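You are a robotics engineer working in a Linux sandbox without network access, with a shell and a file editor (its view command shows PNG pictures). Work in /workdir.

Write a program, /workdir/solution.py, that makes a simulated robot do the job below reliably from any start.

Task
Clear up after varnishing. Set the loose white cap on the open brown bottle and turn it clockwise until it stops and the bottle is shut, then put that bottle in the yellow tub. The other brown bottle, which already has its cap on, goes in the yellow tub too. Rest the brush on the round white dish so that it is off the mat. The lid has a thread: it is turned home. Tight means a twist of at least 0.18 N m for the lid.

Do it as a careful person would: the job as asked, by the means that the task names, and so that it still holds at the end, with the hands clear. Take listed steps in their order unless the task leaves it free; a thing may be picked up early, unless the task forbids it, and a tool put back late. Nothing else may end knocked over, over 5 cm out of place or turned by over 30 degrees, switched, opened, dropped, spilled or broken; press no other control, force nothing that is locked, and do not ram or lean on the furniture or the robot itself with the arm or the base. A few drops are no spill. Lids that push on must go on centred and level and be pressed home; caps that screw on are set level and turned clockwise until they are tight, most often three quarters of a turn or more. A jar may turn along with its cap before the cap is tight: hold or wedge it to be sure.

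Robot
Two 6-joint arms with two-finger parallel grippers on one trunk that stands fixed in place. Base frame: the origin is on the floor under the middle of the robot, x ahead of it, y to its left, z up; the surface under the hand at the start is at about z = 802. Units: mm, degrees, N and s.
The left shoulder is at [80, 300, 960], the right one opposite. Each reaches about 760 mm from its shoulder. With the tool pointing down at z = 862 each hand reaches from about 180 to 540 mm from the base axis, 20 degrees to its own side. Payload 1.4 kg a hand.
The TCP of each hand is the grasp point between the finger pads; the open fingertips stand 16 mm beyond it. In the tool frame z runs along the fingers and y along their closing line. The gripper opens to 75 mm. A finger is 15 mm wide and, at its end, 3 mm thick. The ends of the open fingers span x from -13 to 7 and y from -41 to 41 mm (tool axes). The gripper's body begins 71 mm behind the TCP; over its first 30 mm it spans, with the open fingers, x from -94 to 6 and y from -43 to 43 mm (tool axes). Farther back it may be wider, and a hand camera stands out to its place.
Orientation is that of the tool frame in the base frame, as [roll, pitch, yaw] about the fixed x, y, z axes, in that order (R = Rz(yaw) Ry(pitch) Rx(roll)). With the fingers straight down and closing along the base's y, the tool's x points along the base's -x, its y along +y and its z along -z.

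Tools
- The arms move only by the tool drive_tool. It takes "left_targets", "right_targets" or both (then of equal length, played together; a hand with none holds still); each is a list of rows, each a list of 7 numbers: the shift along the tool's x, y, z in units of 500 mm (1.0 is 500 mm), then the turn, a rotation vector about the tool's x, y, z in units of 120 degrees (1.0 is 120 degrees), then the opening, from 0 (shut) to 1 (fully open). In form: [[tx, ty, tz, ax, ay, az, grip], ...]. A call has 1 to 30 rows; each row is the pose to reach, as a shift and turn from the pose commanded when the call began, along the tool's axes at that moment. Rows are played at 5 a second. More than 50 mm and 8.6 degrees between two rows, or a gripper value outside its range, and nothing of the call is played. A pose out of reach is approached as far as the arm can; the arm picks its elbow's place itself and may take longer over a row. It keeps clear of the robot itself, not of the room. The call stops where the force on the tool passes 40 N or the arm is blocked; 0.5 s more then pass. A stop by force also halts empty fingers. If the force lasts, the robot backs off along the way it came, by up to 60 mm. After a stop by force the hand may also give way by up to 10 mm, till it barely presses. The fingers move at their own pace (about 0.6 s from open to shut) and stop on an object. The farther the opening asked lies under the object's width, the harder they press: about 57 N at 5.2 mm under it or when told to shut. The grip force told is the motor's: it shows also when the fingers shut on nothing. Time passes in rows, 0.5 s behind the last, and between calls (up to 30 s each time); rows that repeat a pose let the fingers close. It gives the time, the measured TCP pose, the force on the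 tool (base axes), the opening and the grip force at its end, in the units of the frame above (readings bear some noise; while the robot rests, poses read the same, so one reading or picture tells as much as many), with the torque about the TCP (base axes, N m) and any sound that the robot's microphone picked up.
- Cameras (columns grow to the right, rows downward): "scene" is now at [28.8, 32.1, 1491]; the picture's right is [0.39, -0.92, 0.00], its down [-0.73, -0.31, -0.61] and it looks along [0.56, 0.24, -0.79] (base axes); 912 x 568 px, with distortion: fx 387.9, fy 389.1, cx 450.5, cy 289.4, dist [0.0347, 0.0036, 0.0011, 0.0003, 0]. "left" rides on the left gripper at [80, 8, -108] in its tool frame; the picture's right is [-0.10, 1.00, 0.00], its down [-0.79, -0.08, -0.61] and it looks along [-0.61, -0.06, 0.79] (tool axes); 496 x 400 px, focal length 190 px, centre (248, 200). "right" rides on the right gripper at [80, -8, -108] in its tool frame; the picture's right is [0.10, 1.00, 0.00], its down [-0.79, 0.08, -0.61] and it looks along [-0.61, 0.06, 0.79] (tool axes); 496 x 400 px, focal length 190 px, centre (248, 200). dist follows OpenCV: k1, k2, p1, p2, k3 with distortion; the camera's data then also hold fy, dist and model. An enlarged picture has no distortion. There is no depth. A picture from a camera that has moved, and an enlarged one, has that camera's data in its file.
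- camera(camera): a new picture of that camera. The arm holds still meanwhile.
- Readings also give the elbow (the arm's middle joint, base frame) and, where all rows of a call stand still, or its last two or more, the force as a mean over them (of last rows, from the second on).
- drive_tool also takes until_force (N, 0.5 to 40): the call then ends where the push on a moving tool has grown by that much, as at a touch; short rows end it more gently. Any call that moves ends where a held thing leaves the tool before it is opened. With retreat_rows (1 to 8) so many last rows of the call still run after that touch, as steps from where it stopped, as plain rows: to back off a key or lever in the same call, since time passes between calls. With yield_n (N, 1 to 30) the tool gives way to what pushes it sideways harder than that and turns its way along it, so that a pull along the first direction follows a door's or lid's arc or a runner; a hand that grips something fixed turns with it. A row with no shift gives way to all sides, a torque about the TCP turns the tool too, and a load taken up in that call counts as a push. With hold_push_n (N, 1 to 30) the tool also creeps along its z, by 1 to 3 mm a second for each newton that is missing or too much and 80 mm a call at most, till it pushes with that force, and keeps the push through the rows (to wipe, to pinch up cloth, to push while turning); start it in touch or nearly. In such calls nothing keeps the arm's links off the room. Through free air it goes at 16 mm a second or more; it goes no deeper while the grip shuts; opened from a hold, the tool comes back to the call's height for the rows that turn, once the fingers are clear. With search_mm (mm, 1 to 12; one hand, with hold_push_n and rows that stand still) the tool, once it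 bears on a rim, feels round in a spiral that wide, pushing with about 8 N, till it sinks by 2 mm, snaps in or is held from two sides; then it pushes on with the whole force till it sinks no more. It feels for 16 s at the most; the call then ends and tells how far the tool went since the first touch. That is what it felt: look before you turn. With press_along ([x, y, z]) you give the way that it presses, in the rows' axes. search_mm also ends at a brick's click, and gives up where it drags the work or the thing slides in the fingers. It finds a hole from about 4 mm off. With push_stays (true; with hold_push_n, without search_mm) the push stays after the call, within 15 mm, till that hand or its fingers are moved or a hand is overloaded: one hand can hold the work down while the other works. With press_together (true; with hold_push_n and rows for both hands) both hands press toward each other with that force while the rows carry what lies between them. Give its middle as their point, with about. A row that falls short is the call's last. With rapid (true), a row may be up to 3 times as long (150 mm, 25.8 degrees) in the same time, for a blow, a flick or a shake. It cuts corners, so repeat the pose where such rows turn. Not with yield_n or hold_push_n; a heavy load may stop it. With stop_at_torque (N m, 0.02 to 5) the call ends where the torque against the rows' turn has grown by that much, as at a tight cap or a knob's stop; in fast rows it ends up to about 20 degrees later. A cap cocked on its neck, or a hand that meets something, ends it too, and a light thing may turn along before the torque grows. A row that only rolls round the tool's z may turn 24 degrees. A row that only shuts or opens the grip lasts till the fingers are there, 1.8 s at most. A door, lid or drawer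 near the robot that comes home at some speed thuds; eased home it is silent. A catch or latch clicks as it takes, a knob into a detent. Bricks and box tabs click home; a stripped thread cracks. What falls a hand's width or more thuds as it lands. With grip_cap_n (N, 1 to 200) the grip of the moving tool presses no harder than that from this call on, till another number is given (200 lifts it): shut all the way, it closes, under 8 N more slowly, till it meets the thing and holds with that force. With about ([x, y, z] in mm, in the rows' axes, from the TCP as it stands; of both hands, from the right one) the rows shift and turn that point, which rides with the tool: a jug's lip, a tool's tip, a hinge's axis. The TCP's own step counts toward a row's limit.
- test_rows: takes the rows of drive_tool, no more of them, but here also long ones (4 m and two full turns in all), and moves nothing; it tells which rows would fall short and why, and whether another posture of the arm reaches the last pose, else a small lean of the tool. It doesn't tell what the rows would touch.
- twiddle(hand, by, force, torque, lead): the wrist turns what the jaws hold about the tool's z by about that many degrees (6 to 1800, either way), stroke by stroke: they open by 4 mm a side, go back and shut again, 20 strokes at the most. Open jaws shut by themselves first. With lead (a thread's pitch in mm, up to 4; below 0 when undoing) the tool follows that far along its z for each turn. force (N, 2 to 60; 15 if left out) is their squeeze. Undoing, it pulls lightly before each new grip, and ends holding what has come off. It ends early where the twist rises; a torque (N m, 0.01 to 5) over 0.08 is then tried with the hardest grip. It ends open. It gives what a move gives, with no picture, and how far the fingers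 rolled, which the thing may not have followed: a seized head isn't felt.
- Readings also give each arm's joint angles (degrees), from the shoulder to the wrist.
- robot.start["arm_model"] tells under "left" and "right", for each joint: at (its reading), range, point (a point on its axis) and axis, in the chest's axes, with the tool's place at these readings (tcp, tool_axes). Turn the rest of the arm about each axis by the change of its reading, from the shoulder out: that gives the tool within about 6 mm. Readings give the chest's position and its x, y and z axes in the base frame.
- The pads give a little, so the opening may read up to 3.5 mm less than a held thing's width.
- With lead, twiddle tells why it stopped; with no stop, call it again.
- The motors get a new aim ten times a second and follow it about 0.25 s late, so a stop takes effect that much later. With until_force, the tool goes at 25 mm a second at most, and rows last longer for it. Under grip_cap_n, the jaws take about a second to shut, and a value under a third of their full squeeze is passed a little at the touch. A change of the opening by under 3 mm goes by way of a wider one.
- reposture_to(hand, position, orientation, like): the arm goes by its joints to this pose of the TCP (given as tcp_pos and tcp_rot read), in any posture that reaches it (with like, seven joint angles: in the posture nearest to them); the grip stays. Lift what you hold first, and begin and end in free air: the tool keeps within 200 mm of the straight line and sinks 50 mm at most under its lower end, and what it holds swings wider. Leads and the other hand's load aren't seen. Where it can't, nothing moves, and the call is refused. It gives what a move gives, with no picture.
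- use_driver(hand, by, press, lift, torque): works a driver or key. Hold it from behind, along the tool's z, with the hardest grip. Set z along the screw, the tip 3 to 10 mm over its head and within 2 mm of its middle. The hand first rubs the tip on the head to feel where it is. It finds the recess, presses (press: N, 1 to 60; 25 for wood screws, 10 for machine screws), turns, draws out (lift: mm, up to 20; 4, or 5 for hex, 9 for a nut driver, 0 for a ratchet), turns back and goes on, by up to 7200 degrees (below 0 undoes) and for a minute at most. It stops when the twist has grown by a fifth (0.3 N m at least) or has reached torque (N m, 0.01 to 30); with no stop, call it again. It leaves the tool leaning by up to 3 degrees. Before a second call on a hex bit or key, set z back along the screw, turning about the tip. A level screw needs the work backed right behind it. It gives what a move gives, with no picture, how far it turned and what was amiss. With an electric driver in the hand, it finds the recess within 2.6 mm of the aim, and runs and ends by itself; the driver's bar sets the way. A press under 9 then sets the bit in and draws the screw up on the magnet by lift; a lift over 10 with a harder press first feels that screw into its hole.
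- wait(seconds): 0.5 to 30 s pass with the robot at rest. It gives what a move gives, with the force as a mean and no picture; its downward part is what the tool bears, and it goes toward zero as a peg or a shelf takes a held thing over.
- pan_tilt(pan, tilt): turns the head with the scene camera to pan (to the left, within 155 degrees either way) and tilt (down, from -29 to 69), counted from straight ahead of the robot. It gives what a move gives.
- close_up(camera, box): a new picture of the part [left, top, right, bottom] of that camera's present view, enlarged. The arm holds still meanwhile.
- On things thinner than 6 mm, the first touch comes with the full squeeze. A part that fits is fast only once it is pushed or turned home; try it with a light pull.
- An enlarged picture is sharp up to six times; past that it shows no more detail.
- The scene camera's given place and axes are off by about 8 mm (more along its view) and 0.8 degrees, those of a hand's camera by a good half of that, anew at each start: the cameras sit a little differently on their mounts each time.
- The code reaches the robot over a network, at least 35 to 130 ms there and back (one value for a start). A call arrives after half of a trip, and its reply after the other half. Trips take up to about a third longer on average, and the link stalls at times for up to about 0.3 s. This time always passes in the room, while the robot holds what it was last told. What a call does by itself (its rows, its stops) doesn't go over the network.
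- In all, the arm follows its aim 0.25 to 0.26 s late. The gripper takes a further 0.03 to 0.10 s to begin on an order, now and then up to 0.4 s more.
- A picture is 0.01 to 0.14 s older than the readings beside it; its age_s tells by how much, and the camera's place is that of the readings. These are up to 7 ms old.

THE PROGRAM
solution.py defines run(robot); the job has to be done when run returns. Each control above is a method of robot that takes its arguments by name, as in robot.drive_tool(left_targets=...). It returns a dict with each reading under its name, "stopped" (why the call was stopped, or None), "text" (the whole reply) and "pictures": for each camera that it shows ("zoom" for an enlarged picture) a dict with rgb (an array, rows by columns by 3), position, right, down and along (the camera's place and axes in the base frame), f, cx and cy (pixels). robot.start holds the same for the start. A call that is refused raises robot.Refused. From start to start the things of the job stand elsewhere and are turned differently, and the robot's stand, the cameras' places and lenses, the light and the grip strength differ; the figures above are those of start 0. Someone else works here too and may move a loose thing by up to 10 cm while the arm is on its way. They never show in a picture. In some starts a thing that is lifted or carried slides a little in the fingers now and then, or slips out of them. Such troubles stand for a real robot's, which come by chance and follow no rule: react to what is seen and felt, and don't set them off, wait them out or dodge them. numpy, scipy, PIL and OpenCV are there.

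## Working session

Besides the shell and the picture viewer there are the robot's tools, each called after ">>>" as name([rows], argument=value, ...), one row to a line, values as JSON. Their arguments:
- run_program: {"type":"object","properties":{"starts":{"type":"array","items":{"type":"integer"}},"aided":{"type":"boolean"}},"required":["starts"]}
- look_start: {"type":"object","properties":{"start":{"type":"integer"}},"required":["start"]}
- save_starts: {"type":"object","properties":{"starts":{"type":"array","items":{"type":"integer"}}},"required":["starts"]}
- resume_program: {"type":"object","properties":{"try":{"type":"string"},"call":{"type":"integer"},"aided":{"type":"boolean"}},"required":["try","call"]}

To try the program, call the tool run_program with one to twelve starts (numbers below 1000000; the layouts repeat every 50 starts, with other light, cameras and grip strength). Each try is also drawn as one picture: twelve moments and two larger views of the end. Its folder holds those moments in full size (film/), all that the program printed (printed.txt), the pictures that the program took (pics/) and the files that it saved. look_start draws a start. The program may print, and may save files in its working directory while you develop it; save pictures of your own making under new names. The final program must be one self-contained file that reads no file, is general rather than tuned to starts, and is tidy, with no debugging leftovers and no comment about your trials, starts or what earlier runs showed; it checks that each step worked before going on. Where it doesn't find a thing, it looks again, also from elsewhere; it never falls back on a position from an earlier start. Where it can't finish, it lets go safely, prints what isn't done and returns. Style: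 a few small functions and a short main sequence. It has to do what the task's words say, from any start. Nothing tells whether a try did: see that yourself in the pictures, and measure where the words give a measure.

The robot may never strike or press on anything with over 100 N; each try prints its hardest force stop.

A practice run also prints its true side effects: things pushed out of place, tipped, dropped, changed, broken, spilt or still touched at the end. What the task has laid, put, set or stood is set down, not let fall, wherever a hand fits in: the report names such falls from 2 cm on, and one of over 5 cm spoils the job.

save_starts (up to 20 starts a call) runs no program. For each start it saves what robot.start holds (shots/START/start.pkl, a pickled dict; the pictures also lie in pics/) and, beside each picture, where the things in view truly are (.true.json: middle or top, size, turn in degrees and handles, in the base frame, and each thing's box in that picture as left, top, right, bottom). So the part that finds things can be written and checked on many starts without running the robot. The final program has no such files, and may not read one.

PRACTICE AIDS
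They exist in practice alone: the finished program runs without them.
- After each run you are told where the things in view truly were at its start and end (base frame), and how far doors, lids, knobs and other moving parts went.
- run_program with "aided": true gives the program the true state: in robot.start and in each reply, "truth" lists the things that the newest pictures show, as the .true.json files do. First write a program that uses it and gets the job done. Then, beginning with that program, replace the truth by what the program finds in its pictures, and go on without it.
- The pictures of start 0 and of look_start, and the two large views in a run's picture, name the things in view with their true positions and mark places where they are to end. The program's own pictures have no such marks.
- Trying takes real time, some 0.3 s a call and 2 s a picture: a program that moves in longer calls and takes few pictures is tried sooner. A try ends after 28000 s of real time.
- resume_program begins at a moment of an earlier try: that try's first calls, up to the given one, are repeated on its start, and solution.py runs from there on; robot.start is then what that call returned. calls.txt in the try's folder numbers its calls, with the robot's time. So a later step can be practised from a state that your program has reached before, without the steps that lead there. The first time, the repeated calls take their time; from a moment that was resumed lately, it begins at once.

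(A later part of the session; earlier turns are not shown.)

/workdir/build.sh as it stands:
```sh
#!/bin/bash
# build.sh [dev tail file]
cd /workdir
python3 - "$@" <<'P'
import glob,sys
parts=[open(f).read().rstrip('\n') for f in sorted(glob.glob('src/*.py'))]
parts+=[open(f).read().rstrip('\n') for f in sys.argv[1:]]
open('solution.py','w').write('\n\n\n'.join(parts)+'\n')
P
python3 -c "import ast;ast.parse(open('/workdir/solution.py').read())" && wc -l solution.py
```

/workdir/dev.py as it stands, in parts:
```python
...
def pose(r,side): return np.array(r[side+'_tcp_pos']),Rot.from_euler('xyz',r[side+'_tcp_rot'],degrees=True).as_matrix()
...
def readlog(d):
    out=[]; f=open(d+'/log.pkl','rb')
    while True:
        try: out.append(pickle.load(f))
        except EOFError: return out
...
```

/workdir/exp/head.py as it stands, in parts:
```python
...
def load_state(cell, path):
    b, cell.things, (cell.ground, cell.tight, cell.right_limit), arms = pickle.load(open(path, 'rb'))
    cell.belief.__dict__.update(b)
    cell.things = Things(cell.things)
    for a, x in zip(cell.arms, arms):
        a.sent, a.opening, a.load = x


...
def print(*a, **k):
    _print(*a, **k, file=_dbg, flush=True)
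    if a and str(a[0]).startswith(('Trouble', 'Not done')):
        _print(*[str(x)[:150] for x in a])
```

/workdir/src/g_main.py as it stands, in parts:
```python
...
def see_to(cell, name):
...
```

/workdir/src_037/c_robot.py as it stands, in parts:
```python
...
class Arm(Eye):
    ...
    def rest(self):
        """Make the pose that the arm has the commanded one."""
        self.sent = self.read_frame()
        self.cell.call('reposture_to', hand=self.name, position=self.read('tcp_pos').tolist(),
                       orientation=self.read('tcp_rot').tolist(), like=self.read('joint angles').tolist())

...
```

```bash
cd /workdir && cat src/f_skills.py
```

```text
# ---------------------------------------------------------------- carrying things

CRUISE = TABLE + 98
# A thing seen within NEAR of where it was has not been moved; a tub within TUB_REACH of a shoulder takes both bottles.
NEAR, TUB_REACH = 12, 728


def up(pose, height):
    return pose + np.array([0, 0, height, 0, 0])


def aloft(arm, pose):
    """The pose, at the height where the hand and its load pass over everything on the mat."""
    points = hand_points(0) if arm.load is None else np.vstack([hand_points(0), skin(*arm.load)])
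    return up(pose, CRUISE - apply(tool_frame(pose), points)[:, 2].min())


def rise(arm):
    pose = arm.pose()
    if pose[2] < aloft(arm, pose)[2] - 8:
        arm.go(aloft(arm, pose), step=25)


def travel(arm, pose):
    rise(arm)
    glide(arm, aloft(arm, pose))


def glance(cell, name, arm):
    """The thing's frame as the hand's camera shows it about where it was, or else as the head's does, or None."""
    found = find(cell, arm.look(), name)
    if not found or apart(name, found[2], cell.things[name]) > 3 * NEAR:
        found = find(cell, cell.head.look(), name)
    if found: print(f'   {found[1].eye.name} sees {name} at', found[2][:3, 3], 'was', cell.things[name][:3, 3])  # DEV
    return found and found[2]


def sight(cell, name, arm):
    """The thing's frame; if the arm hides it, the arm goes out of the way for a look."""
    seen = glance(cell, name, arm)
    if seen is None:
        pose = arm.pose()
        park(arm)
        seen = glance(cell, name, arm)
        if seen is None:
            raise Trouble(f'the {name} is not to be seen')
        travel(arm, pose)
    return seen


def placed_as(frame, start):
    """The start frame, brought to where the round thing's frame is."""
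    return shift(*(frame - start)[:3, 3]) @ start


def follow(cell, name, seen, frame):
    """Note where the thing was seen; return the frame that goes with it anew, or None if it has been moved."""
    before = cell.things[name]
    note(cell, name, seen)
    if apart(name, seen, before) < NEAR:
        return (seen if name in HEADINGS else placed_as(seen, before)) @ inv(before) @ frame
    return None


def approach(cell, arm, name, frame, held, hover):
    """Come down to hover mm over the frame, which goes with the thing; return it anew, or None if that was moved."""
    for checked in (False, True):
        travel(arm, holding(frame, held))
        frame = follow(cell, name, sight(cell, name, arm), frame)
        if frame is None:
            return None
        arm.go(up(holding(frame, held), hover), step=25)
        for eye in () if checked else (arm, cell.head):
            found = find(cell, eye.look(), name)
            if found: print(f'   low: {eye.name} sees {name} at', found[2][:3, 3], 'was', cell.things[name][:3, 3])  # DEV
            if found and apart(name, found[2], cell.things[name]) < NEAR:
                return follow(cell, name, found[2], frame) if eye is arm and name != 'brush' else frame
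    return frame


def close_on(cell, arm, name, frame, width):
    """Shut the fingers on the thing, which has that frame, and note how it sits in the hand."""
    held = inv(arm.frame()) @ frame
    gap = arm.grip(0)
    if not width - 6 < gap < width + 3:
        raise Trouble(f'the fingers missed the {name}')
    held[1, 3] = 0
    arm.load = name, held
    cell.things.pop(name, None)


def pick(cell, name):
    for _ in range(4):
        starts = [(0, cell.things[name])]
        arm, held, width, start = plan_grip(cell, name, cell.arms, starts if name in HEADINGS else turned(starts))
        clear_way(cell, arm)
        arm.grip(width + 24)
        start = approach(cell, arm, name, start, held, 22)
        if start is not None:
            arm.settle(holding(start, held))
            arm.relax()
            show(arm, 'at ' + name)  # DEV
            close_on(cell, arm, name, start, width)
            rise(arm)
            show(arm, 'lifted')  # DEV
            return arm
    raise Trouble(f'the {name} does not stay put')


def bring(cell, arm):
    """Carry the load over its home; return the frame to give it there, or None if that is out of reach."""
    name, held = arm.load
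    for _ in range(4):
        cost, goal = goal_finder(cell, name, True)(arm, held, arm.read('finger_gap'))
        if cost > 15:
            return None
        goal = approach(cell, arm, HOMES[name], goal, held, 62 if HOMES[name] == 'tub' else 16)
        if goal is not None:
            return goal
    raise Trouble(f'the {HOMES[name]} does not stay put')


def set_down(cell, arm, goal):
    name, held = arm.load
    arm.go(up(holding(goal, held), 14), step=20)
    arm.settle(up(holding(goal, held), 3))
    arm.dip(4, 1)
    show(arm, 'set')  # DEV
    cell.things[name] = shift(0, 0, (goal - arm.frame() @ held)[2, 3]) @ arm.frame() @ held
    arm.load = None
    arm.grip(arm.read('finger_gap') + 15)
    rise(arm)


def set_aside(cell, arm):
    name, held = arm.load
    _, goal = goal_finder(cell, name, False)(arm, held, arm.read('finger_gap'))
    if goal is None:
        raise Trouble(f'there is no free place for the {name}')
    travel(arm, holding(goal, held))
    set_down(cell, arm, goal)


def stand_up(cell, name):
    """Stand a fallen bottle up by its cap; if need be, first lay it where a hand can do that."""
    for _ in range(3):
        arm = pick(cell, name)
        if arm.pose()[4] < 0:
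            arm.load = FALLEN[name], arm.load[1] @ LYING
            return set_aside(cell, arm)
        set_aside(cell, arm)
    raise Trouble(f'the {name} cannot be stood up')


def fetch(cell, name):
    """Get the thing into a hand over its home, by way of the mat if need be; return the arm and the goal."""
    for _ in range(3):
        arm = next((arm for arm in cell.arms if arm.load), None) or pick(cell, name)
        goal = bring(cell, arm)
        if goal is not None:
            return arm, goal
        set_aside(cell, arm)
    raise Trouble(f'the {name} cannot be brought to the {HOMES[name]}')


def draw_tub_in(cell, arm, goal):
    """Where the tub stands too far off for both bottles, draw it in a little with the first; return whether it did."""
    tub = cell.things['tub']
    pull = min(norm((tub - nearest_arm(cell, tub).base)[:2, 3]) - TUB_REACH, 30)
    if pull < 5 or cell.tub_drawn or any(at_home(cell, name) for name in BOTTLES):
        return False
    back = (arm.base - tub)[:2, 3] / norm((arm.base - tub)[:2, 3])
    gap = next(way for way in range(99) if distance(apply(shift(*back * way) @ goal, [0, 0, 30]), 'tub', tub) < 19)
    cell.tub_drawn = True
    for way, step in ((0, 20), (gap + pull, 8), (gap + pull - 8, 8)):
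        arm.go(up(holding(shift(*back * way) @ goal, arm.load[1]), 14), step=step)
    print('   pull', pull, 'gap', gap)  # DEV
    cell.things['tub'] = shift(*back * pull) @ tub
    return True


def put_away(cell, name):
    arm, goal = fetch(cell, name)
    if name in BOTTLES and draw_tub_in(cell, arm, goal):
        arm, goal = fetch(cell, name)
    set_down(cell, arm, goal)


# ---------------------------------------------------------------- shutting the bottle

CAP_FOOT = 69
STROKE, MID_STROKE = 110, 40
# Twists in N m, well over the 0.18 asked for, since the readings also hold the wrist's friction.
FIRM, TIGHT = 0.3, 0.55
BODY_HOLD, TURNING_HOLD, BACK = hold(17, 85), hold(CAP_FOOT + 1.5, 0), shift(-55)
# Where to suppose the bottle's rim, against where it is seen, as long as the cap won't go over it.
BESIDE = ((0, 0, 0), (0.5, 0, -1.3), (2, 0, -0.5), (-1.5, 0, -1.5), (1, 1.5, -1), (1, -1.5, -1))


def close_look(arm, *things):
    return arm.zoom(arm.look(), np.vstack([skin(name, frame) for name, frame in things]), 1.3)


def check_load(arm, close, shape):
    """Measure how the load now sits in the fingers, since it may have slid; return whether it was seen."""
    name, held = arm.load
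    seen = spot(close, shape, arm.frame() @ held, 8, 3, lean=4, least=0.35)
    print('   load', name, None if seen is None else (as_change(inv(arm.frame() @ held) @ seen), quality(close, shape, seen)))  # DEV
    if seen is not None:
        arm.load = name, inv(arm.frame()) @ seen
    return seen is not None


def aim_cap(cell, arm):
    """Measure, in one enlarged picture, how the cap sits in the fingers and where the bottle stands."""
    bottle = cell.things['open bottle']
    close = close_look(arm, ('open bottle', bottle), ('cap', arm.frame() @ arm.load[1]))
    seen = check_load(arm, close, 'held cap')
    slid = min(norm(as_change(inv(held) @ arm.load[1]) / (8, 8, 4, 7, 7, 99)) for held, _ in grips('cap', True))
    print(f'   slid {slid:.2f}')  # DEV
    if not seen or slid > 1:
        raise Trouble('the cap sits badly in the fingers')
    bottle = spot(close, 'open bottle', bottle, 6, 3)
    if bottle is None:
        raise Trouble('the open bottle is not under the cap')
    print('   aim: bottle', (bottle - cell.things['open bottle'])[:3, 3])  # DEV
    cell.things['open bottle'] = bottle


def hook_cap(arm, rim):
    """Dip the cap's near edge beside the neck, slide it up to the neck and tip it level; return whether it sank."""
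    def pose(lean, along, depth):
        return holding(rim @ shift(along - 11, 0, -depth) @ turn('y', -lean) @ shift(11), arm.load[1])

    def sunk():
        return (rim - arm.frame() @ arm.load[1])[2, 3]

    arm.go(pose(LEAN, -5, -8), step=20)
    arm.settle(pose(LEAN, -5, 1), 1.2)
    arm.go(pose(LEAN, 3.5, 0), step=4)
    arm.go(pose(LEAN / 2, 3.3, 0.3), pose(0, 3, 0.5), step=10)
    print('   level', (inv(rim) @ arm.frame() @ arm.load[1])[:3, 3])  # DEV
    arm.go(pose(0, 3, 4), step=3)
    print('   levelled', (inv(rim) @ arm.frame() @ arm.load[1])[:3, 3])  # DEV
    if sunk() > 0:
        arm.go(pose(0, 0.5, 7), step=4, push=1)
    return sunk() > 2.6


def seat_cap(cell, arm, goal):
    """Set the cap on the neck till it has sunk level over it; return the cap's frame."""
    for offset in BESIDE:
        arm.go(up(holding(goal, arm.load[1]), 12), step=15)
        aim_cap(cell, arm)
        goal = placed_as(cell.things['open bottle'] @ shift(0, 0, NECK), goal)
        if hook_cap(arm, goal @ shift(*offset)):
            print('   hook', offset, (inv(goal) @ arm.frame() @ arm.load[1])[:3, 3])  # DEV
            return placed_as(arm.frame() @ arm.load[1], goal)
        print('   hook failed', offset, (inv(goal) @ arm.frame() @ arm.load[1])[:3, 3])  # DEV
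    raise Trouble('the cap does not go over the neck')


def start_thread(cell, arm, cap):
    """Give the seated cap its first turn, and see that the bottle then comes up with it."""
    held, bottle = arm.load[1], cell.things.pop('open bottle')
    arm.load = 'capped bottle', held @ shift(0, 0, -CAP_FOOT - 1)
    arm.go(holding(cap, held), step=10, push=6)
    show(arm, 'pressed')  # DEV
    arm.go(*[holding(cap @ move, held) for move in FIRST_TURN], step=25, push=6)
    show(arm, 'turned')  # DEV
    arm.relax()
    bottle[:2, 3] = (arm.frame() @ held)[:2, 3]
    arm.go(up(arm.pose(), 35), step=15)
    if spot(close_look(arm, ('open bottle', bottle)), 'open bottle', bottle, 6, 3, least=0.65) is not None:
        cell.things['open bottle'], arm.load = bottle, ('cap', held)
        raise Trouble('the cap has not caught the thread')
    show(arm, 'hanging')  # DEV


def meeting_place(cell, arm, helper):
    """The bottle's frames, as each of the two hands faces it, where they can both hold it in the air."""
    options = []
    for radius, swing in itertools.product((300, 330), (15, 20, 25, 30)):
        pose = inward(arm, (radius, swing, TABLE + 88, 0, 0))
        frame = shift(*pose[:3]) @ turn('z', pose[3])
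        cost, side = best_place(cell, helper, BODY_HOLD, turned([(0, frame)]), 75, [], [BACK])
        ends = [frame @ turn('z', MID_STROKE * arm.sign + part * STROKE) for part in (-0.6, 0.5)]
        cost += max(strain(arm, end @ inv(TURNING_HOLD)) for end in ends)
        options.append((cost + max(400 - pose[0], 0) / 100, frame, side))
    cost, frame, side = min(options, key=lambda option: option[0])
    if cost == np.inf:
        raise Trouble('there is no room for both hands')
    return frame, side


def hold_body(cell, arm, helper, frame, side):
    """Bring the hanging bottle to that frame, and grip its body with the helper."""
    travel(arm, holding(frame, arm.load[1]))
    if match(arm.look(), 'capped bottle', arm.frame() @ arm.load[1], 15)[0] < 0.4:
        arm.load = 'cap', arm.load[1] @ shift(0, 0, CAP_FOOT)
        raise Trouble('the bottle does not hang from the cap')
    helper.grip(75)
    travel(helper, holding(side @ BACK, BODY_HOLD))
    helper.go(holding(side @ BACK, BODY_HOLD), step=25)
    check_load(arm, close_look(arm, ('capped bottle', arm.frame() @ arm.load[1])), 'capped bottle')
    arm.settle(holding(frame, arm.load[1]))
    side = placed_as(arm.frame() @ arm.load[1], side)
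    helper.go(holding(side @ shift(-12), BODY_HOLD), step=20)
    helper.settle(holding(side, BODY_HOLD))
    show(helper, 'helper')  # DEV
    close_on(cell, helper, 'capped bottle', side, 40)


def take_cap(cell, arm, helper, heading, held):
    """Let go of the cap and grip it anew, while the helper holds the bottle."""
    arm.load = None
    arm.grip(44)
    arm.go(up(arm.pose(), 18), step=20)
    bottle = placed_as(helper.frame() @ helper.load[1], turn('z', heading))
    arm.go(up(holding(bottle, held), 18), step=40)
    seen = spot(close_look(arm, ('capped bottle', bottle)), 'capped bottle', bottle, 10, 4, lean=2, least=0.4)
    print('   take', None if seen is None else as_change(inv(bottle) @ seen))  # DEV
    if seen is not None:
        bottle = placed_as(seen @ shift(0, 0, CAP_FOOT), bottle) @ shift(0, 0, -CAP_FOOT)
        helper.load = 'capped bottle', inv(helper.frame()) @ placed_as(bottle, helper.frame() @ helper.load[1])
    arm.settle(holding(bottle, held), 1.0)
    close_on(cell, arm, 'capped bottle', bottle, 26)


def twist(arm):
    """Turn the cap clockwise through one stroke, in smaller steps as it resists; return whether it got tight."""
    held = arm.load[1]
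    bottle, angle, torques, tight = arm.frame() @ held, 0, [0.0] * 4, False
    while not tight and angle < STROKE + 12 * (torques[-1] > FIRM):
        angle += np.clip((FIRM + 0.08 - torques[-1]) * 60, 4, 16)
        arm.go(holding(shift(0, 0, -angle / 120) @ bottle @ turn('z', -angle), held), step=60)
        torques.append(abs(arm.read('wrist_torque')[2]))
        print(f'{angle:.0f}:{torques[-1]:.2f}', end=' ')  # DEV
        tight = min(torques[-4:]) > FIRM or (torques[-1] > TIGHT and torques[-2] > FIRM)
    arm.relax()
    return tight


def hand_back(cell, arm, helper):
    """Give the bottle to the hand that is to carry it on, coming from well beside the helper, which then withdraws."""
    if arm.load is None or arm.pose()[4] < 5:
        starts = turned([(0, placed_as(helper.frame() @ helper.load[1], np.eye(4)))])
        starts = [(cost, frame) for cost, frame in starts if abs(wrap(bearing(frame[:, 0]) - helper.pose()[3])) > 110]
        _, held, _, start = plan_grip(cell, 'capped bottle', [arm], starts)
        take_cap(cell, arm, helper, bearing(start[:, 0]), held)
    helper.load = None
    helper.grip(75)
    helper.go(tool_pose(helper.frame() @ shift(0, 0, -55)), step=25)
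    park(helper)


def tighten(cell, arm):
    """Hold the bottle with the other hand and turn the cap till it is tight."""
    helper = cell.arms[1 - cell.arms.index(arm)]
    frame, side = meeting_place(cell, arm, helper)
    hold_body(cell, arm, helper, frame, side)
    save_state(cell, 'both')  # DEV
    for _ in range(8):
        try:
            if not cell.tight:
                take_cap(cell, arm, helper, bearing(frame[:, 0]) + MID_STROKE * arm.sign + STROKE / 2, TURNING_HOLD)
                cell.tight = twist(arm)
            if cell.tight:
                return hand_back(cell, arm, helper)
        except Trouble as trouble:
            print('Trouble:', trouble)
            print('   at call', cell.robot.n, cell.now['text'])  # DEV
            cell.setbacks += 1
            if helper.read('finger_gap') < 30:
                raise
    hand_back(cell, arm, helper)
    raise Trouble('the cap does not get tight')


def shut_bottle(cell):
    if 'capped bottle' in cell.things:
        arm = pick(cell, 'capped bottle')
    else:
        arm, goal = fetch(cell, 'cap')
        save_state(cell, 'over')  # DEV
        start_thread(cell, arm, seat_cap(cell, arm, goal))
    save_state(cell, 'hanging')  # DEV
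    tighten(cell, arm)
```

```bash
cd /workdir && ls runs/037_start109 && sed -n 1,200p runs/037_start109/calls.txt | cut -c1-150 | sed -n 40,125p; grep -n STATE runs/037_start109/dbg.txt; cat dev.py | head -80
```

```text
calls.txt
dbg.txt
film
film.png
log.pkl
pics
printed.txt
solution.py
stock0.pkl
stock1.pkl
stock10.pkl
stock11.pkl
stock12.pkl
stock13.pkl
stock14.pkl
stock15.pkl
stock16.pkl
stock2.pkl
stock3.pkl
stock4.pkl
stock5.pkl
stock6.pkl
stock7.pkl
stock8.pkl
stock9.pkl
40 85.8 s camera
41 86.2 s camera
42 86.4 s close_up
43 86.6 s close_up
44 86.9 s close_up
45 87.2 s close_up
46 87.5 s close_up
47 87.7 s close_up
48 89.4 s drive_tool
49 93.2 s drive_tool
50 97.0 s drive_tool
51 97.1 s camera
52 97.3 s close_up
53 99.8 s drive_tool
54 99.9 s camera
55 100.0 s close_up
56 101.9 s drive_tool
57 103.3 s drive_tool
58 104.5 s drive_tool
59 107.3 s drive_tool
60 111.6 s drive_tool
61 111.7 s camera
62 111.8 s camera
63 116.4 s drive_tool
64 116.5 s camera
65 116.8 s camera
66 117.9 s drive_tool
67 123.9 s drive_tool
68 126.7 s drive_tool
69 128.3 s drive_tool
70 129.2 s drive_tool
71 131.4 s drive_tool
72 132.6 s drive_tool
73 135.4 s drive_tool
74 136.6 s drive_tool
75 142.2 s drive_tool
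76 142.3 s camera
77 142.6 s close_up
78 142.8 s close_up
79 143.0 s close_up
80 143.3 s close_up
81 144.0 s close_up
82 144.3 s close_up
83 147.9 s drive_tool
84 148.2 s camera
85 148.9 s close_up
86 152.4 s drive_tool
87 152.5 s camera
88 152.9 s close_up
89 153.2 s close_up
90 153.8 s close_up
91 153.9 s close_up
92 159.6 s drive_tool
93 159.7 s camera
94 160.3 s close_up
95 164.0 s drive_tool
96 164.1 s camera
97 169.7 s drive_tool
98 173.5 s drive_tool
99 177.3 s drive_tool
100 177.4 s camera
101 181.7 s drive_tool
102 181.8 s camera
103 181.9 s close_up
104 182.3 s close_up
105 182.5 s close_up
106 182.9 s close_up
107 188.7 s drive_tool
108 188.8 s camera
109 189.3 s close_up
110 193.0 s drive_tool
111 193.1 s camera
112 193.5 s close_up
113 198.5 s drive_tool
114 203.2 s drive_tool
115 204.2 s drive_tool
116 205.2 s drive_tool
117 205.3 s camera
118 205.5 s close_up
119 205.7 s close_up
120 205.9 s close_up
121 206.2 s close_up
122 207.3 s close_up
123 210.9 s drive_tool
124 211.0 s camera
125 211.5 s close_up
23:STATE stock0 after call 47
79:STATE stock1 after call 114
123:STATE stock2 after call 153
168:STATE stock3 after call 193
213:STATE stock4 after call 233
256:STATE stock5 after call 271
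300:STATE stock6 after call 310
345:STATE stock7 after call 350
389:STATE stock8 after call 389
432:STATE stock9 after call 427
477:STATE stock10 after call 467
531:STATE stock11 after call 521
575:STATE stock12 after call 560
619:STATE stock13 after call 599
664:STATE stock14 after call 639
709:STATE stock15 after call 679
751:STATE stock16 after call 752
import numpy as np, cv2, pickle, json, time
from scipy.spatial.transform import Rotation as Rot
def Rx(a): return Rot.from_euler('x',a,degrees=True).as_matrix()
def Ry(a): return Rot.from_euler('y',a,degrees=True).as_matrix()
def Rz(a): return Rot.from_euler('z',a,degrees=True).as_matrix()
DOWN=np.diag([-1.,1,-1])
SG={'left':-1,'right':1}
UP,FORE,BEND,WR=264.0,252.2,13.75,73.9
OFF=np.array([44.,0,166.4])
def fk(side,q):
    s=SG[side]; q1,q2,q4,q5,q6,q7=q
    A=Rz(s*q1); z=np.array([0,0,1.])
    W=np.array([60,-300*s,960.])+A@(np.array([20,0,0])+UP*Ry(q2)@z+FORE*Ry(q2+q4-BEND)@z+WR*Ry(q2+q4+q5)@z)
    R=A@Ry(q2+q4+q5-180)@Rx(-s*(q6-90))@Rz(-s*q7)@DOWN
    return W+R@OFF,R
def ik(side,p,R):
    s=SG[side]; W=p-R@OFF-[60,-300*s,960.]
    a=np.degrees(np.arctan2(W[1],W[0]))
    b,c,d=Rot.from_matrix(Rz(-a)@R@DOWN).as_euler('YXZ',degrees=True)
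    r=np.hypot(W[0],W[1])-20+WR*np.sin(np.radians(b)); h=W[2]+WR*np.cos(np.radians(b))
    D=np.hypot(r,h)
    e=np.arccos(np.clip((D*D-UP**2-FORE**2)/(2*UP*FORE),-1,1))
    q2=np.degrees(np.arctan2(r,h)-np.arctan2(FORE*np.sin(e),UP+FORE*np.cos(e)))
    q4=np.degrees(e)+BEND
    return np.array([s*a,q2,q4,b+180-q2-q4,90-s*c,-s*d]),D
def tool(az,tilt=0): return Rz(az)@Ry(-tilt)@DOWN
def Q(r,side): return np.delete(np.array(r[side+'_joint angles']),2)
def pose(r,side): return np.array(r[side+'_tcp_pos']),Rot.from_euler('xyz',r[side+'_tcp_rot'],degrees=True).as_matrix()
def names(tr):
    T={}
    for th in tr:
        n=th['name']
        if n=='varnish bottle': n='open' if th['size'][2]>70 else 'shut'
        if n=='lid': n='cap' if 'cap' not in T and th['centre'][2]<830 else 'lid2'
        T[{'yellow parts tub':'tub','glue brush':'brush','glue dish':'dish'}.get(n,n)]=th
    return T
def proj(p,X):
    X=np.atleast_2d(X)-p['position']
    x=X@p['right']/(X@p['along']); y=X@p['down']/(X@p['along'])
    if 'dist' in p:
        k1,k2,p1,p2,k3=p['dist']; r2=x*x+y*y; g=1+k1*r2+k2*r2**2+k3*r2**3
        x,y=x*g+2*p1*x*y+p2*(r2+2*x*x), y*g+p1*(r2+2*y*y)+2*p2*x*y
    return np.c_[p['cx']+p['f']*x,p['cy']+p.get('fy',p['f'])*y]
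def loadpic(path):
    p=json.load(open(path+'.json'))
    for k in ('position','right','down','along'): p[k]=np.array(p[k])
    p['rgb']=cv2.cvtColor(cv2.imread(path+'.png'),cv2.COLOR_BGR2RGB)
    return p
class Log:
    def __init__(s,robot):
        s.r=robot; s.start=robot.start; s.Refused=robot.Refused; s.n=0; s.f=open('log.pkl','wb'); s.last=robot.start; s.tag=None; s.cell=None
        s.put('start',{},robot.start)
    def put(s,name,kw,r):
        r=dict(r); r['pictures']={k:{a:b for a,b in v.items() if a!='rgb'} for k,v in r.get('pictures',{}).items()}
        pickle.dump((s.n,name,kw,r,s.tag),s.f); s.f.flush()
    def __getattr__(s,name):
        def f(**kw):
            if s.cell: c=s.cell; s.tag=dict(things=dict(c.things),arms={a.name:(a.frame(),a.load) for a in c.arms},mean=c.belief.mean.copy(),slots=dict(c.belief.slots),cpu=time.process_time())
            s.n+=1; r=getattr(s.r,name)(**kw); s.put(name,kw,r)
            if 'left_tcp_pos' in r: s.last=r
            return r
        return f
def readlog(d):
    out=[]; f=open(d+'/log.pkl','rb')
    while True:
        try: out.append(pickle.load(f))
        except EOFError: return out
class Arm:
    def __init__(s,robot,side):
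        s.robot,s.side=robot,side; s.cmd=pose(robot.start,side); s.grip=1.0
    def read(s): return pose(s.robot.last,s.side)
    def to(s,p,R=None,grip=None,step=40,hold=0,**kw):
        p0,R0=s.cmd; R=R0 if R is None else R; p=np.array(p,float)
        if grip is not None: s.grip=grip
        w=Rot.from_matrix(R0.T@R).as_rotvec(degrees=True); d=R0.T@(p-p0)
        n=int(max(1,np.ceil(np.linalg.norm(d)/step),np.ceil(np.linalg.norm(w)/8)))
        rows=[[*(d*k/n/500),*(w*k/n/120),s.grip] for k in range(1,n+1)]
        rows=[[float(x) for x in r] for r in rows+[rows[-1]]*hold]
        r=s.robot.drive_tool(**{s.side+'_targets':rows},**kw)
        s.cmd=(p,R); return r
```

```bash
cd /workdir && cat scan.py | head -60; for r in runs/039_*; do echo $r $(grep -c Trouble $r/dbg.txt) $(tail -1 $r/calls.txt | cut -c1-40); done
```

```text
exec(open('off.py').read())
def scan(d):
    L=dev.readlog(d); last={}
    for i in range(len(L)-1):
        n,name,kw,r,_=L[i]; tag=L[i+1][4]
        T=[t for t in r.get('truth',[]) if 'size' in t]
        if not T or not tag: continue
        cur={}
        for t in T:
            k={'varnish bottle':'open' if t['size'][2]>70 else 'shut','yellow parts tub':'tub','glue brush':'brush','glue dish':'dish'}.get(t['name'])
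            if k: cur[k]=t
        lids=[t for t in T if t['name']=='lid']
        if 'shut' in cur or 'shut' in last:
            sh=np.array((cur.get('shut') or last['shut'][0])['centre'])
            lids=[t for t in lids if not 28<norm(np.array(t['centre'])-sh)<35]
        if len(lids)==1: cur['cap']=lids[0]
        for k,t in cur.items():
            c=np.array(t['centre'])
            hands={s:(fr,r.get(s+'_finger_gap')) for s,(fr,ld) in tag['arms'].items()}
            s=min(hands,key=lambda s:norm(hands[s][0][:3,3]-c)); loc=apply(inv(hands[s][0]),c)
            ld=tag['arms'][s][1]
            if k in last:
                t0,loc0,s0,n0=last[k]; mv=norm(c-t0['centre'])
                if mv>4 and norm(loc-loc0)>5 and (ld is None or norm(loc)>70):
                    print(f"  {n0}->{n} t{r.get('clock')} {name} {k} moved {mv:.0f} {t0['centre']}->{t['centre']} yaw {t0['yaw']}->{t['yaw']} tilt {t['tilt']}; {s0} hand was {norm(loc0):.0f} off, now {s} {norm(loc):.0f} off at {hands[s][0][:3,3].round()} {r.get('stopped') or ''}")
                elif ld is not None and norm(loc)<70 and s==s0 and mv>3 and norm(loc-loc0)>2.8:
                    print(f"  {n0}->{n} t{r.get('clock')} {k} SLID in {s} {loc0.round(1)} -> {loc.round(1)} tilt {t0['tilt']}->{t['tilt']} moved {mv:.0f} {r.get('stopped') or ''}")
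            last[k]=(t,loc,s,n)
if __name__=='__main__':
    for d in sys.argv[1:]:
        print(d); scan(d)
runs/039_start109 0 257 409.3 s close_up
runs/039_start112 0 244 405.1 s close_up
runs/039_start113 0 305 492.4 s close_up
runs/039_start114 0 277 452.4 s close_up
runs/039_start115 1 328 483.2 s close_up
runs/039_start116 0 238 393.3 s close_up
runs/039_start117 0 240 396.2 s close_up
runs/039_start118 0 247 394.8 s close_up
runs/039_start119 0 258 425.1 s close_up
runs/039_start120 0 268 421.6 s close_up
runs/039_start121 0 276 426.9 s close_up
runs/039_start122 0 255 393.7 s close_up
```

```bash
cd /workdir && cat > exp/e_res.py <<'E'
def get_ready(cell):
    load_state(cell, '/workdir/runs/037_start109/stock1.pkl')
E
./build.sh exp/head.py exp/e_res.py && sed -n 20,82p runs/037_start109/dbg.txt | cut -c1-220
```

```text
1600 solution.py
      scene cap credit 0.2 score 1.12 z -0.3 [ 595.9 -261.8]
   stock cap moved 0.2 [ 596.01 -261.52  801.  ]
   unseen []
STATE stock0 after call 47
      right cap credit 0.2 score 1.13 z -3.6 [ 594.9  -264.98]
   right sees cap at [ 597.53 -264.96  797.69] was [ 596.01 -261.52  801.  ]
      right cap credit 0.2 score 1.19 z -2.1 [ 594.16 -263.93]
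   low: right sees cap at [ 597.08 -263.84  798.09] was [ 597.53 -264.96  797.69]
   settled 0 [-0.16  1.3   0.8   0.15  0.09]
at cap     t103.3 pose [ 593.3  -262.85  817.39    0.1    30.09] lag [ 0.    0.07  0.08 -0.16 -0.1   0.  ] F [-0.4  0.1  0.2] M [0.01 0.01 0.  ] gap 49.8  
lifted     t107.3 pose [ 593.11 -264.05  914.82    0.05   29.78] lag [ 0.05 -0.94 -0.54  0.43 -0.01  0.08] F [-0.3  0.  -2.1] M [ 0.   -0.08  0.02] gap 24.6  
Trouble: the open bottle is not to be seen
   at call 65 clock: 116.4
left_tcp_pos: [159.5, 451.7, 1010.0]
left_tcp_rot: [178.0, 26.0, -128.5]
left_wrist_force: [0.0, 0.4, -0.1]
left_wrist_torque: [0.04, -0.02, 0.0]
left_finger_gap: 74.9
left_gripper_force: 0.1
left_joint angles: [-55.6, -34.2, 0.0, 122.6, 65.5, 90.2, -3.7]
left_elbow: [-12.5, 197.5, 1175.6]
right_tcp_pos: [244.4, -300.0, 1015.2]
right_tcp_rot: [-179.2, 26.7, -179.9]
right_wrist_force: [0.1, 1.4, -1.0]
right_wrist_torque: [0.0, -0.01, -0.01]
right_finger_gap: 24.6
right_gripper_force: 59.7
right_joint angles: [0.8, -33.7, 0.0, 121.4, 65.7, 91.1, 0.6]
right_elbow: [-65.9, -300.9, 1180.2]
right joints allow a turn about the tool's z of: [130.0, -130.0]
chest position: [-0.1, 0.1, 960.0]
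chest axes: [[1.0, 0.0, 0.0], [0.0, 1.0, 0.0], [0.0, 0.0, 1.0]]
head pan, tilt: [-0.1, 56.0]
   settled 1 [-1.05 -0.74 -0.64  0.05 -0.27]
set        t131.4 pose [ 532.68 -211.98  817.37   15.1    29.13] lag [-0.02  1.   -0.07  0.54 -0.01 -0.07] F [-2.  -0.3  2.7] M [-0.04 -0.02 -0.02] gap 24.6  
      scene tub credit 0.2 score 1.12 z 2.9 [671.68 -72.04]
   stock tub moved 0.1 [671.27 -71.95 801.01]
      scene dish credit 0.2 score 1.12 z -4.5 [617.89 248.26]
   stock dish moved 0.0 [617.64 248.33 801.  ]
      scene other bottle credit 0.2 score 1.12 z -6.4 [477.67 -21.51]
   stock other bottle moved 0.0 [477.56 -21.44 800.98]
      scene brush credit 0.2 score 1.01 z 0.1 [418.33 173.99]
   stock brush moved 0.2 [417.51 173.49 800.99]
      scene fallen capped bottle credit 0 score 0.33 z -2.0 [ 464.39 -242.4 ]
      scene cap credit 0.2 score 1.16 z -5.7 [ 535.39 -210.85]
   stock cap moved 0.8 [ 535.34 -210.73  801.  ]
      right fallen capped bottle credit 0 score 0.24 z -1.7 [ 464.66 -244.01]
      right open bottle credit 0 score 0.16 z 2.0 [239.02  40.63]
      right capped bottle credit 0 score 0.10 z -4.9 [234.24  55.57]
      right fallen capped bottle credit 0 score 0.16 z -5.1 [224.81  61.65]
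      right fallen capped bottle credit 0 score 0.26 z -2.0 [ 461.23 -229.56]
      right fallen capped bottle credit 0 score 0.36 z -1.7 [ 467.94 -241.94]
      left open bottle credit 0.2 score 0.31 z -8.0 [ 458.3  -177.17]
      left open bottle credit 0 score 0.10 z 0.9 [ 462.68 -251.96]
      left capped bottle credit 0 score 0.17 z -4.0 [ 462.31 -251.74]
      left fallen capped bottle credit 0 score 0.18 z -1.2 [ 480.39 -261.35]
      left fallen capped bottle credit 0 score 0.37 z 0.5 [ 467.92 -246.11]
      left capped bottle credit 0 score 0.15 z -12.3 [ 469.02 -249.67]
   unseen [('open bottle', 'capped bottle', 'fallen capped bottle')]
STATE stock1 after call 114
Trouble: the open bottle is not to be found
   at call 114 clock: 203.2
left_tcp_pos: [163.9, 451.8, 1012.8]
```

>>> resume_program(try="037_start109", call=114, aided=true)

```text
start 109: the program ran to its end; ended at 580 s after 247 calls; force stops 0; side effects: none; picture: runs/040_start109/film.png
truly, at the start (base frame, mm): varnish bottle middle [445.0, -148.0, 839.0], turned -42.0 degrees; yellow parts tub middle [673.0, -70.0, 829.0], turned 149.0 degrees; varnish bottle middle [479.0, -20.0, 835.0], turned -90.0 degrees; glue brush middle [419.0, 175.0, 808.0], turned -21.0 degrees; glue dish middle [618.0, 250.0, 816.0], turned 22.0 degrees; lid middle [599.0, -260.0, 807.0], turned -90.0 degrees; lid middle [479.0, -20.0, 867.0], turned -90.0 degrees; long spacer block middle [570.0, -536.0, 825.0], turned -90.0 degrees; taped riser block middle [602.0, 562.0, 881.0], turned -90.0 degrees; short stop block middle [585.0, 638.0, 980.0], turned -110.0 degrees
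truly, at the end (base frame, mm): varnish bottle middle [651.0, -44.0, 843.0], turned 85.0 degrees; yellow parts tub middle [673.0, -70.0, 829.0], turned 149.0 degrees; varnish bottle middle [687.0, -101.0, 839.0], turned -121.0 degrees; glue brush middle [603.0, 251.0, 835.0], turned 1.0 degrees; glue dish middle [618.0, 250.0, 816.0], turned 22.0 degrees; long spacer block middle [570.0, -536.0, 825.0], turned -90.0 degrees
```

View /workdir/runs/040_start109/film.png

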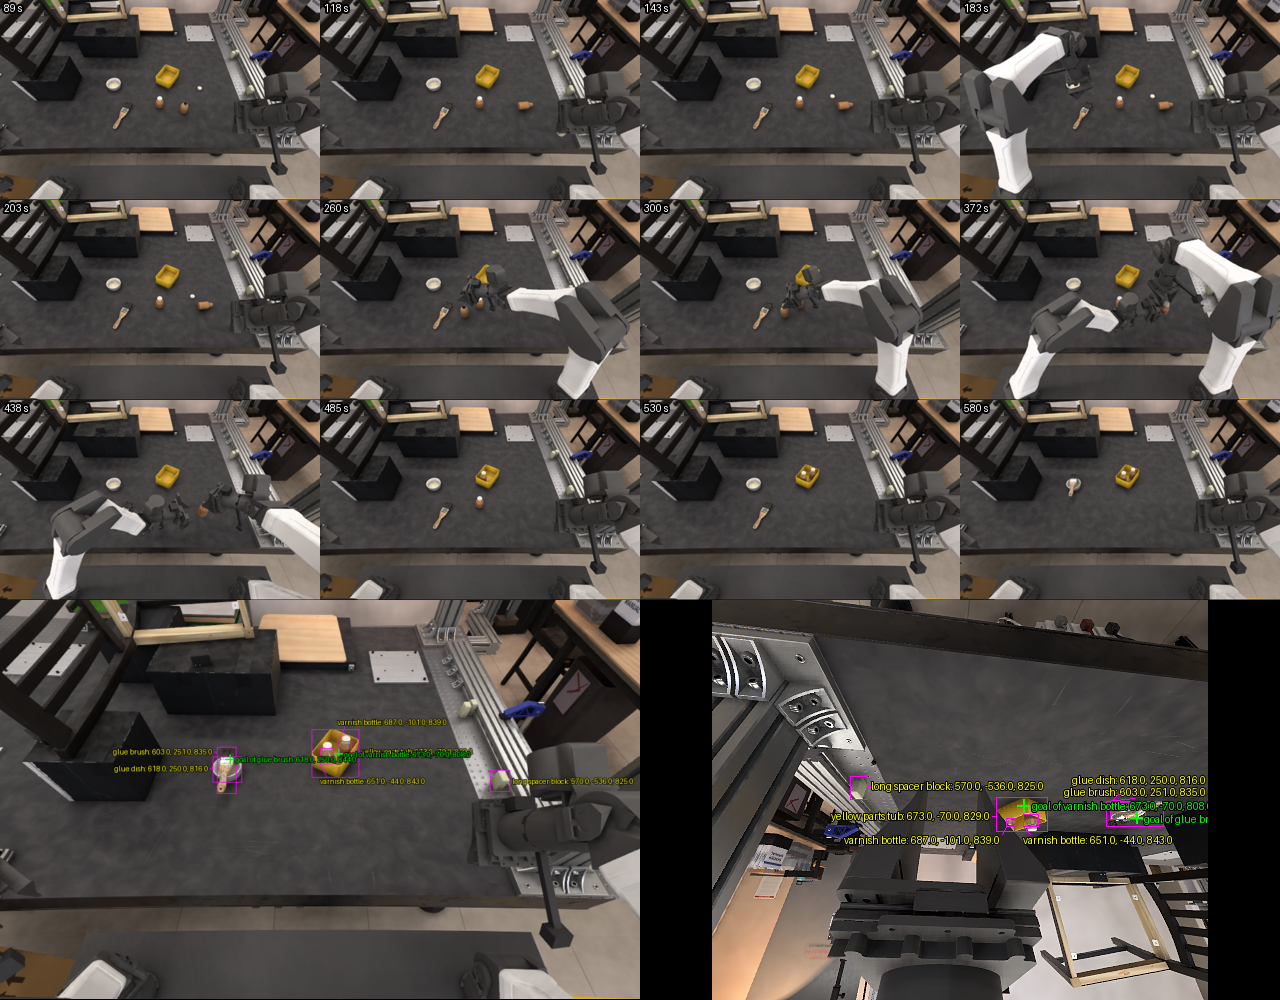

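```bash
cd /workdir && cat runs/040_start109/printed.txt; cut -c1-200 runs/040_start109/dbg.txt | grep -v credit | head -90
```

```text
   stock tub moved 0.1 [671.27 -71.97 801.01]
   stock dish moved 0.0 [617.65 248.32 800.99]
   stock other bottle moved 0.0 [477.57 -21.44 800.96]
   stock brush moved 0.4 [417.21 173.58 800.99]
   stock fallen open bottle moved 0.0 [ 467.29 -269.22  800.98]
   stock cap moved 0.4 [ 535.73 -210.6   801.  ]
   unseen []
STATE stock0 after call 7
   right sees fallen open bottle at [ 463.3  -272.67  793.59] was [ 467.29 -269.22  800.98]
   low: right sees fallen open bottle at [ 463.57 -272.42  794.5 ] was [ 463.3  -272.67  793.59]
   settled 0 [-1.32  0.57 -0.5   0.06  0.16]
at fallen open bottle t223.6 pose [ 466.98 -305.75  817.11  -82.37  -17.84] lag [-0.1  -0.05  0.07 -0.02  0.   -0.  ] F [-4.5  1.   0.5] M [-0.09 -0.03  0.03] gap 47.4  
lifted     t227.6 pose [ 466.09 -306.88  918.46  -82.58  -17.94] lag [-0.1  -1.08 -0.42  0.29 -0.2  -0.16] F [-1.8  1.1 -2.4] M [-0.03 -0.03 -0.01] gap 18.5  
   settled 11 [-0.03  1.04  2.1   0.16  0.43]
set        t255.7 pose [418.86  59.36 879.28  75.18  72.8 ] lag [-0.04  1.26  0.26  1.45  0.39 -0.04] F [-0.1 -1.2  4. ] M [-0.08  0.12 -0.02] gap 18.5  
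   RESYNC False clock: 257.1
left_tcp_pos: [163.3, 451.8, 1012.7]
left_tcp_rot: [178.4, 25.5, -128.3]
left_wrist_force: [1.2, -0.1, -0.1]
left_mean force: [-0.14, 0.39, -0.22]
left_wrist_torque: [0.01, 0.0, -0.02]
left_finger_gap: 74.9
left_gripper_force: 0.1
left_joint angles: [-54.9, -33.0, 0.0, 121.4, 66.1, 90.2, -2.9]
left_elbow: [-10.2, 198.4, 1180.3]
right_tcp_pos: [423.0, 65.9, 886.8]
right_tcp_rot: [-174.2, 74.1, -99.8]
right_wrist_force: [0.9, 0.1, 0.8]
right_mean force: [0.7, -0.02, 0.99]
right_wrist_torque: [-0.04, 0.05, 0.0]
right_finger_gap: 33.4
right_gripper_force: 0.1
right_joint angles: [34.8, 30.4, 0.0, 121.4, -41.7, 52.3, -14.2]
right_elbow: [184.8, -212.4, 1188.9]
right hand out of reach, approached as far as the arm can: row 1 (row 1: the arm can't take that pose from this posture; short by 0.0 mm and 3.0 degrees)
right joints allow a turn about the tool's z of: [130.0, -100.0]
chest position: [-0.1, 0.1, 960.0]
chest axes: [[1.0, 0.0, 0.0], [0.0, 1.0, 0.0], [0.0, 0.0, 1.0]]
head pan, tilt: [-0.1, 56.0]
   stock tub moved 0.1 [671.27 -71.94 801.02]
   stock dish moved 0.0 [617.66 248.32 800.99]
   stock other bottle moved 0.0 [477.59 -21.44 800.95]
   stock brush moved 0.2 [417.41 173.54 800.99]
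   stock open bottle moved 5.3 [422.18  57.87 801.  ]
   stock cap moved 0.0 [ 535.71 -210.63  801.  ]
   unseen []
STATE stock1 after call 48
   right sees cap at [ 536.47 -211.94  799.03] was [ 535.71 -210.63  801.  ]
   low: right sees cap at [ 536.21 -211.45  799.65] was [ 536.47 -211.94  799.03]
   settled 0 [-0.56  0.98 -0.18  0.2  -0.18]
at cap     t283.1 pose [ 530.59 -212.75  816.59   15.2    42.96] lag [ 0.13  0.05 -0.01  0.06  0.09  0.08] F [ 0.6 -0.1 -0.3] M [-0.03 -0.03  0.  ] gap 50.3  
lifted     t287.1 pose [ 530.23 -214.28  911.79   15.14   42.44] lag [ 0.07 -1.15 -0.42  0.28 -0.    0.13] F [ 0.8  0.2 -2.8] M [-0.02 -0.05  0.  ] gap 24.4  
   right sees open bottle at [417.9   64.04 802.31] was [422.18  57.87 801.  ]
   low: right sees open bottle at [418.04  63.56 802.1 ] was [417.9   64.04 802.31]
STATE over after call 65
   load cap (array([-1.35, -0.49,  0.9 , -0.58,  0.02,  0.  ]), np.float64(0.7921192628253129))
   slid 0.23
   aim: bottle [ 0.82 -0.93  0.33]
   settled 1 [ 0.61 -0.49  0.76 -0.2  -0.  ]
   level [ 2.16  0.36 -2.86]
   levelled [ 3.06 -0.46 -4.24]
   hook (0, 0, 0) [ 0.83 -2.06 -4.01]
pressed    t319.4 pose [420.03  57.48 888.46  90.46  44.34] lag [-0.07  2.54  1.16  3.39  1.79 -0.18] F [-1.8 -0.7  6. ] M [-0.04  0.03  0.01] gap 24.4  
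turned     t329.8 pose [416.92  59.62 888.49   0.62  43.83] lag [ 0.46  2.51  1.26  3.   -1.98  0.8 ] F [-1.4 -2.9  6.9] M [0.04 0.04 0.08] gap 24.4  
hanging    t334.5 pose [418.06  55.53 921.29   0.11  43.94] lag [-0.09 -0.67 -1.19  0.64 -0.14  0.21] F [ 0.  -1.1 -3. ] M [ 0.01 -0.07 -0.02] gap 24.4  
STATE hanging after call 82
   load capped bottle (array([ 3.12,  0.7 , -1.  ,  0.19, -0.86, -0.01]), np.float64(0.6629213483146067))
   settled 2 [-1.26 -0.27  0.65 -0.02 -0.14]
   settled 0 [ 0.04 -0.45  0.62 -0.33 -0.03]
helper     t362.2 pose [ 374.88 -206.18  915.13  -75.33   84.97] lag [-0.31  0.65 -0.09 -0.06 -0.59  0.2 ] F [-2.7  3.5  1.3] M [-0.06 -0.03 -0.04] gap 74.9  
STATE both after call 97
   take [ 0.58  0.49  1.97 -0.06 -0.43  0.  ]
   settled 0 [ 0.27  0.58 -0.01  0.1  -0.16]
16:0.10 32:0.05 48:0.10 64:0.07 80:0.10 96:0.10 112:0.08    take [ 2.17 -0.02 -3.24 -0.28 -0.22  0.  ]
   settled 0 [-0.3  -0.    0.11  0.    0.12]
16:0.13 31:0.10 47:0.13 62:0.10 78:0.27 85:0.34 89:0.39 93:0.40 97:0.53    take [ 1.    0.87  0.4  -0.73  0.6  -0.  ]
   settled 1 [-0.43 -0.71 -0.47  0.23 -0.29]
   scene sees tub at [671.24 -71.78 801.02] was [671.27 -71.94 801.02]
   low: scene sees tub at [671.21 -71.77 801.02] was [671.24 -71.78 801.02]
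   settled 8 [-0.01  0.05  0.77 -0.04  0.05]
set        t473.1 pose [642.67 -47.09 884.39  29.38  57.16] lag [0.   1.11 0.23 0.87 0.11 0.02] F [-5.8 -2.2  0.7] M [0.03 0.   0.01] gap 24.4  
   stock tub moved 0.3 [671.29 -71.91 801.02]
   stock dish moved 0.0 [617.64 248.31 800.99]
   stock other bottle moved 0.0 [477.58 -21.43 800.93]
   stock brush moved 0.5 [417.81 173.51 800.99]
   stock capped bottle moved 3.6 [648.71 -46.61 805.02]
   unseen []
STATE stock2 after call 175
   right sees other bottle at [476.65 -20.04 801.21] was [477.58 -21.43 800.93]
   low: right sees other bottle at [477.76 -13.68 800.97] was [476.65 -20.04 801.21]
```

```bash
cd /workdir && cat > exp/e_res.py <<'E'
def get_ready(cell):
    load_state(cell, '/workdir/runs/037_start109/stock0.pkl')
    L = dev.readlog('/workdir/runs/037_start109')
    tag = L[61][4]
    arm = cell.arms[0]
    arm.load = tag['arms']['right'][1]
    arm.opening = 0.0
    cell.things.pop('cap')
    arm.rest()
    print(arm.load, arm.pose())
    see_to(cell, 'cap')
E
./build.sh exp/head.py exp/e_res.py && python3 - <<'E'
import dev
L=dev.readlog('/workdir/runs/037_start109')
for i in range(55,66): print(L[i][0], L[i][1], L[i][4]['arms']['right'][1] is not None, L[i][3].get('right_tcp_pos'))
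E
```

```text
1609 solution.py
55 close_up False None
56 drive_tool False [601.4, -257.9, 821.5]
57 drive_tool False [601.4, -258.2, 822.4]
58 drive_tool False [601.4, -258.2, 822.3]
59 drive_tool True [600.4, -259.5, 920.0]
60 drive_tool True [447.9, -149.2, 920.6]
61 camera True None
62 camera True None
63 drive_tool True [244.4, -300.0, 1015.2]
64 camera True None
65 camera True None
```

>>> resume_program(try="037_start109", call=60, aided=true)

```text
start 109: the program ran to its end; ended at 567 s after 306 calls; force stops 0; side effects: none; picture: runs/041_start109/film.png
truly, at the start (base frame, mm): varnish bottle middle [445.0, -148.0, 839.0], turned -42.0 degrees; yellow parts tub middle [673.0, -70.0, 829.0], turned 149.0 degrees; varnish bottle middle [479.0, -20.0, 835.0], turned -90.0 degrees; glue brush middle [419.0, 175.0, 808.0], turned -21.0 degrees; glue dish middle [618.0, 250.0, 816.0], turned 22.0 degrees; lid middle [599.0, -260.0, 807.0], turned -90.0 degrees; lid middle [479.0, -20.0, 867.0], turned -90.0 degrees; long spacer block middle [570.0, -536.0, 825.0], turned -90.0 degrees; taped riser block middle [602.0, 562.0, 881.0], turned -90.0 degrees; short stop block middle [585.0, 638.0, 980.0], turned -110.0 degrees
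truly, at the end (base frame, mm): varnish bottle middle [648.0, -37.0, 843.0], turned -14.0 degrees; yellow parts tub middle [673.0, -70.0, 829.0], turned 149.0 degrees; varnish bottle middle [686.0, -99.0, 839.0], turned -121.0 degrees; glue brush middle [603.0, 250.0, 835.0], turned 1.0 degrees; glue dish middle [618.0, 250.0, 816.0], turned 22.0 degrees; long spacer block middle [570.0, -536.0, 825.0], turned -90.0 degrees
Trouble: the open bottle is not to be seen
Trouble: the right arm did not get there: stopped in row 1 (right hand): the held thing left the tool; the commanded pose is now the measured one
```

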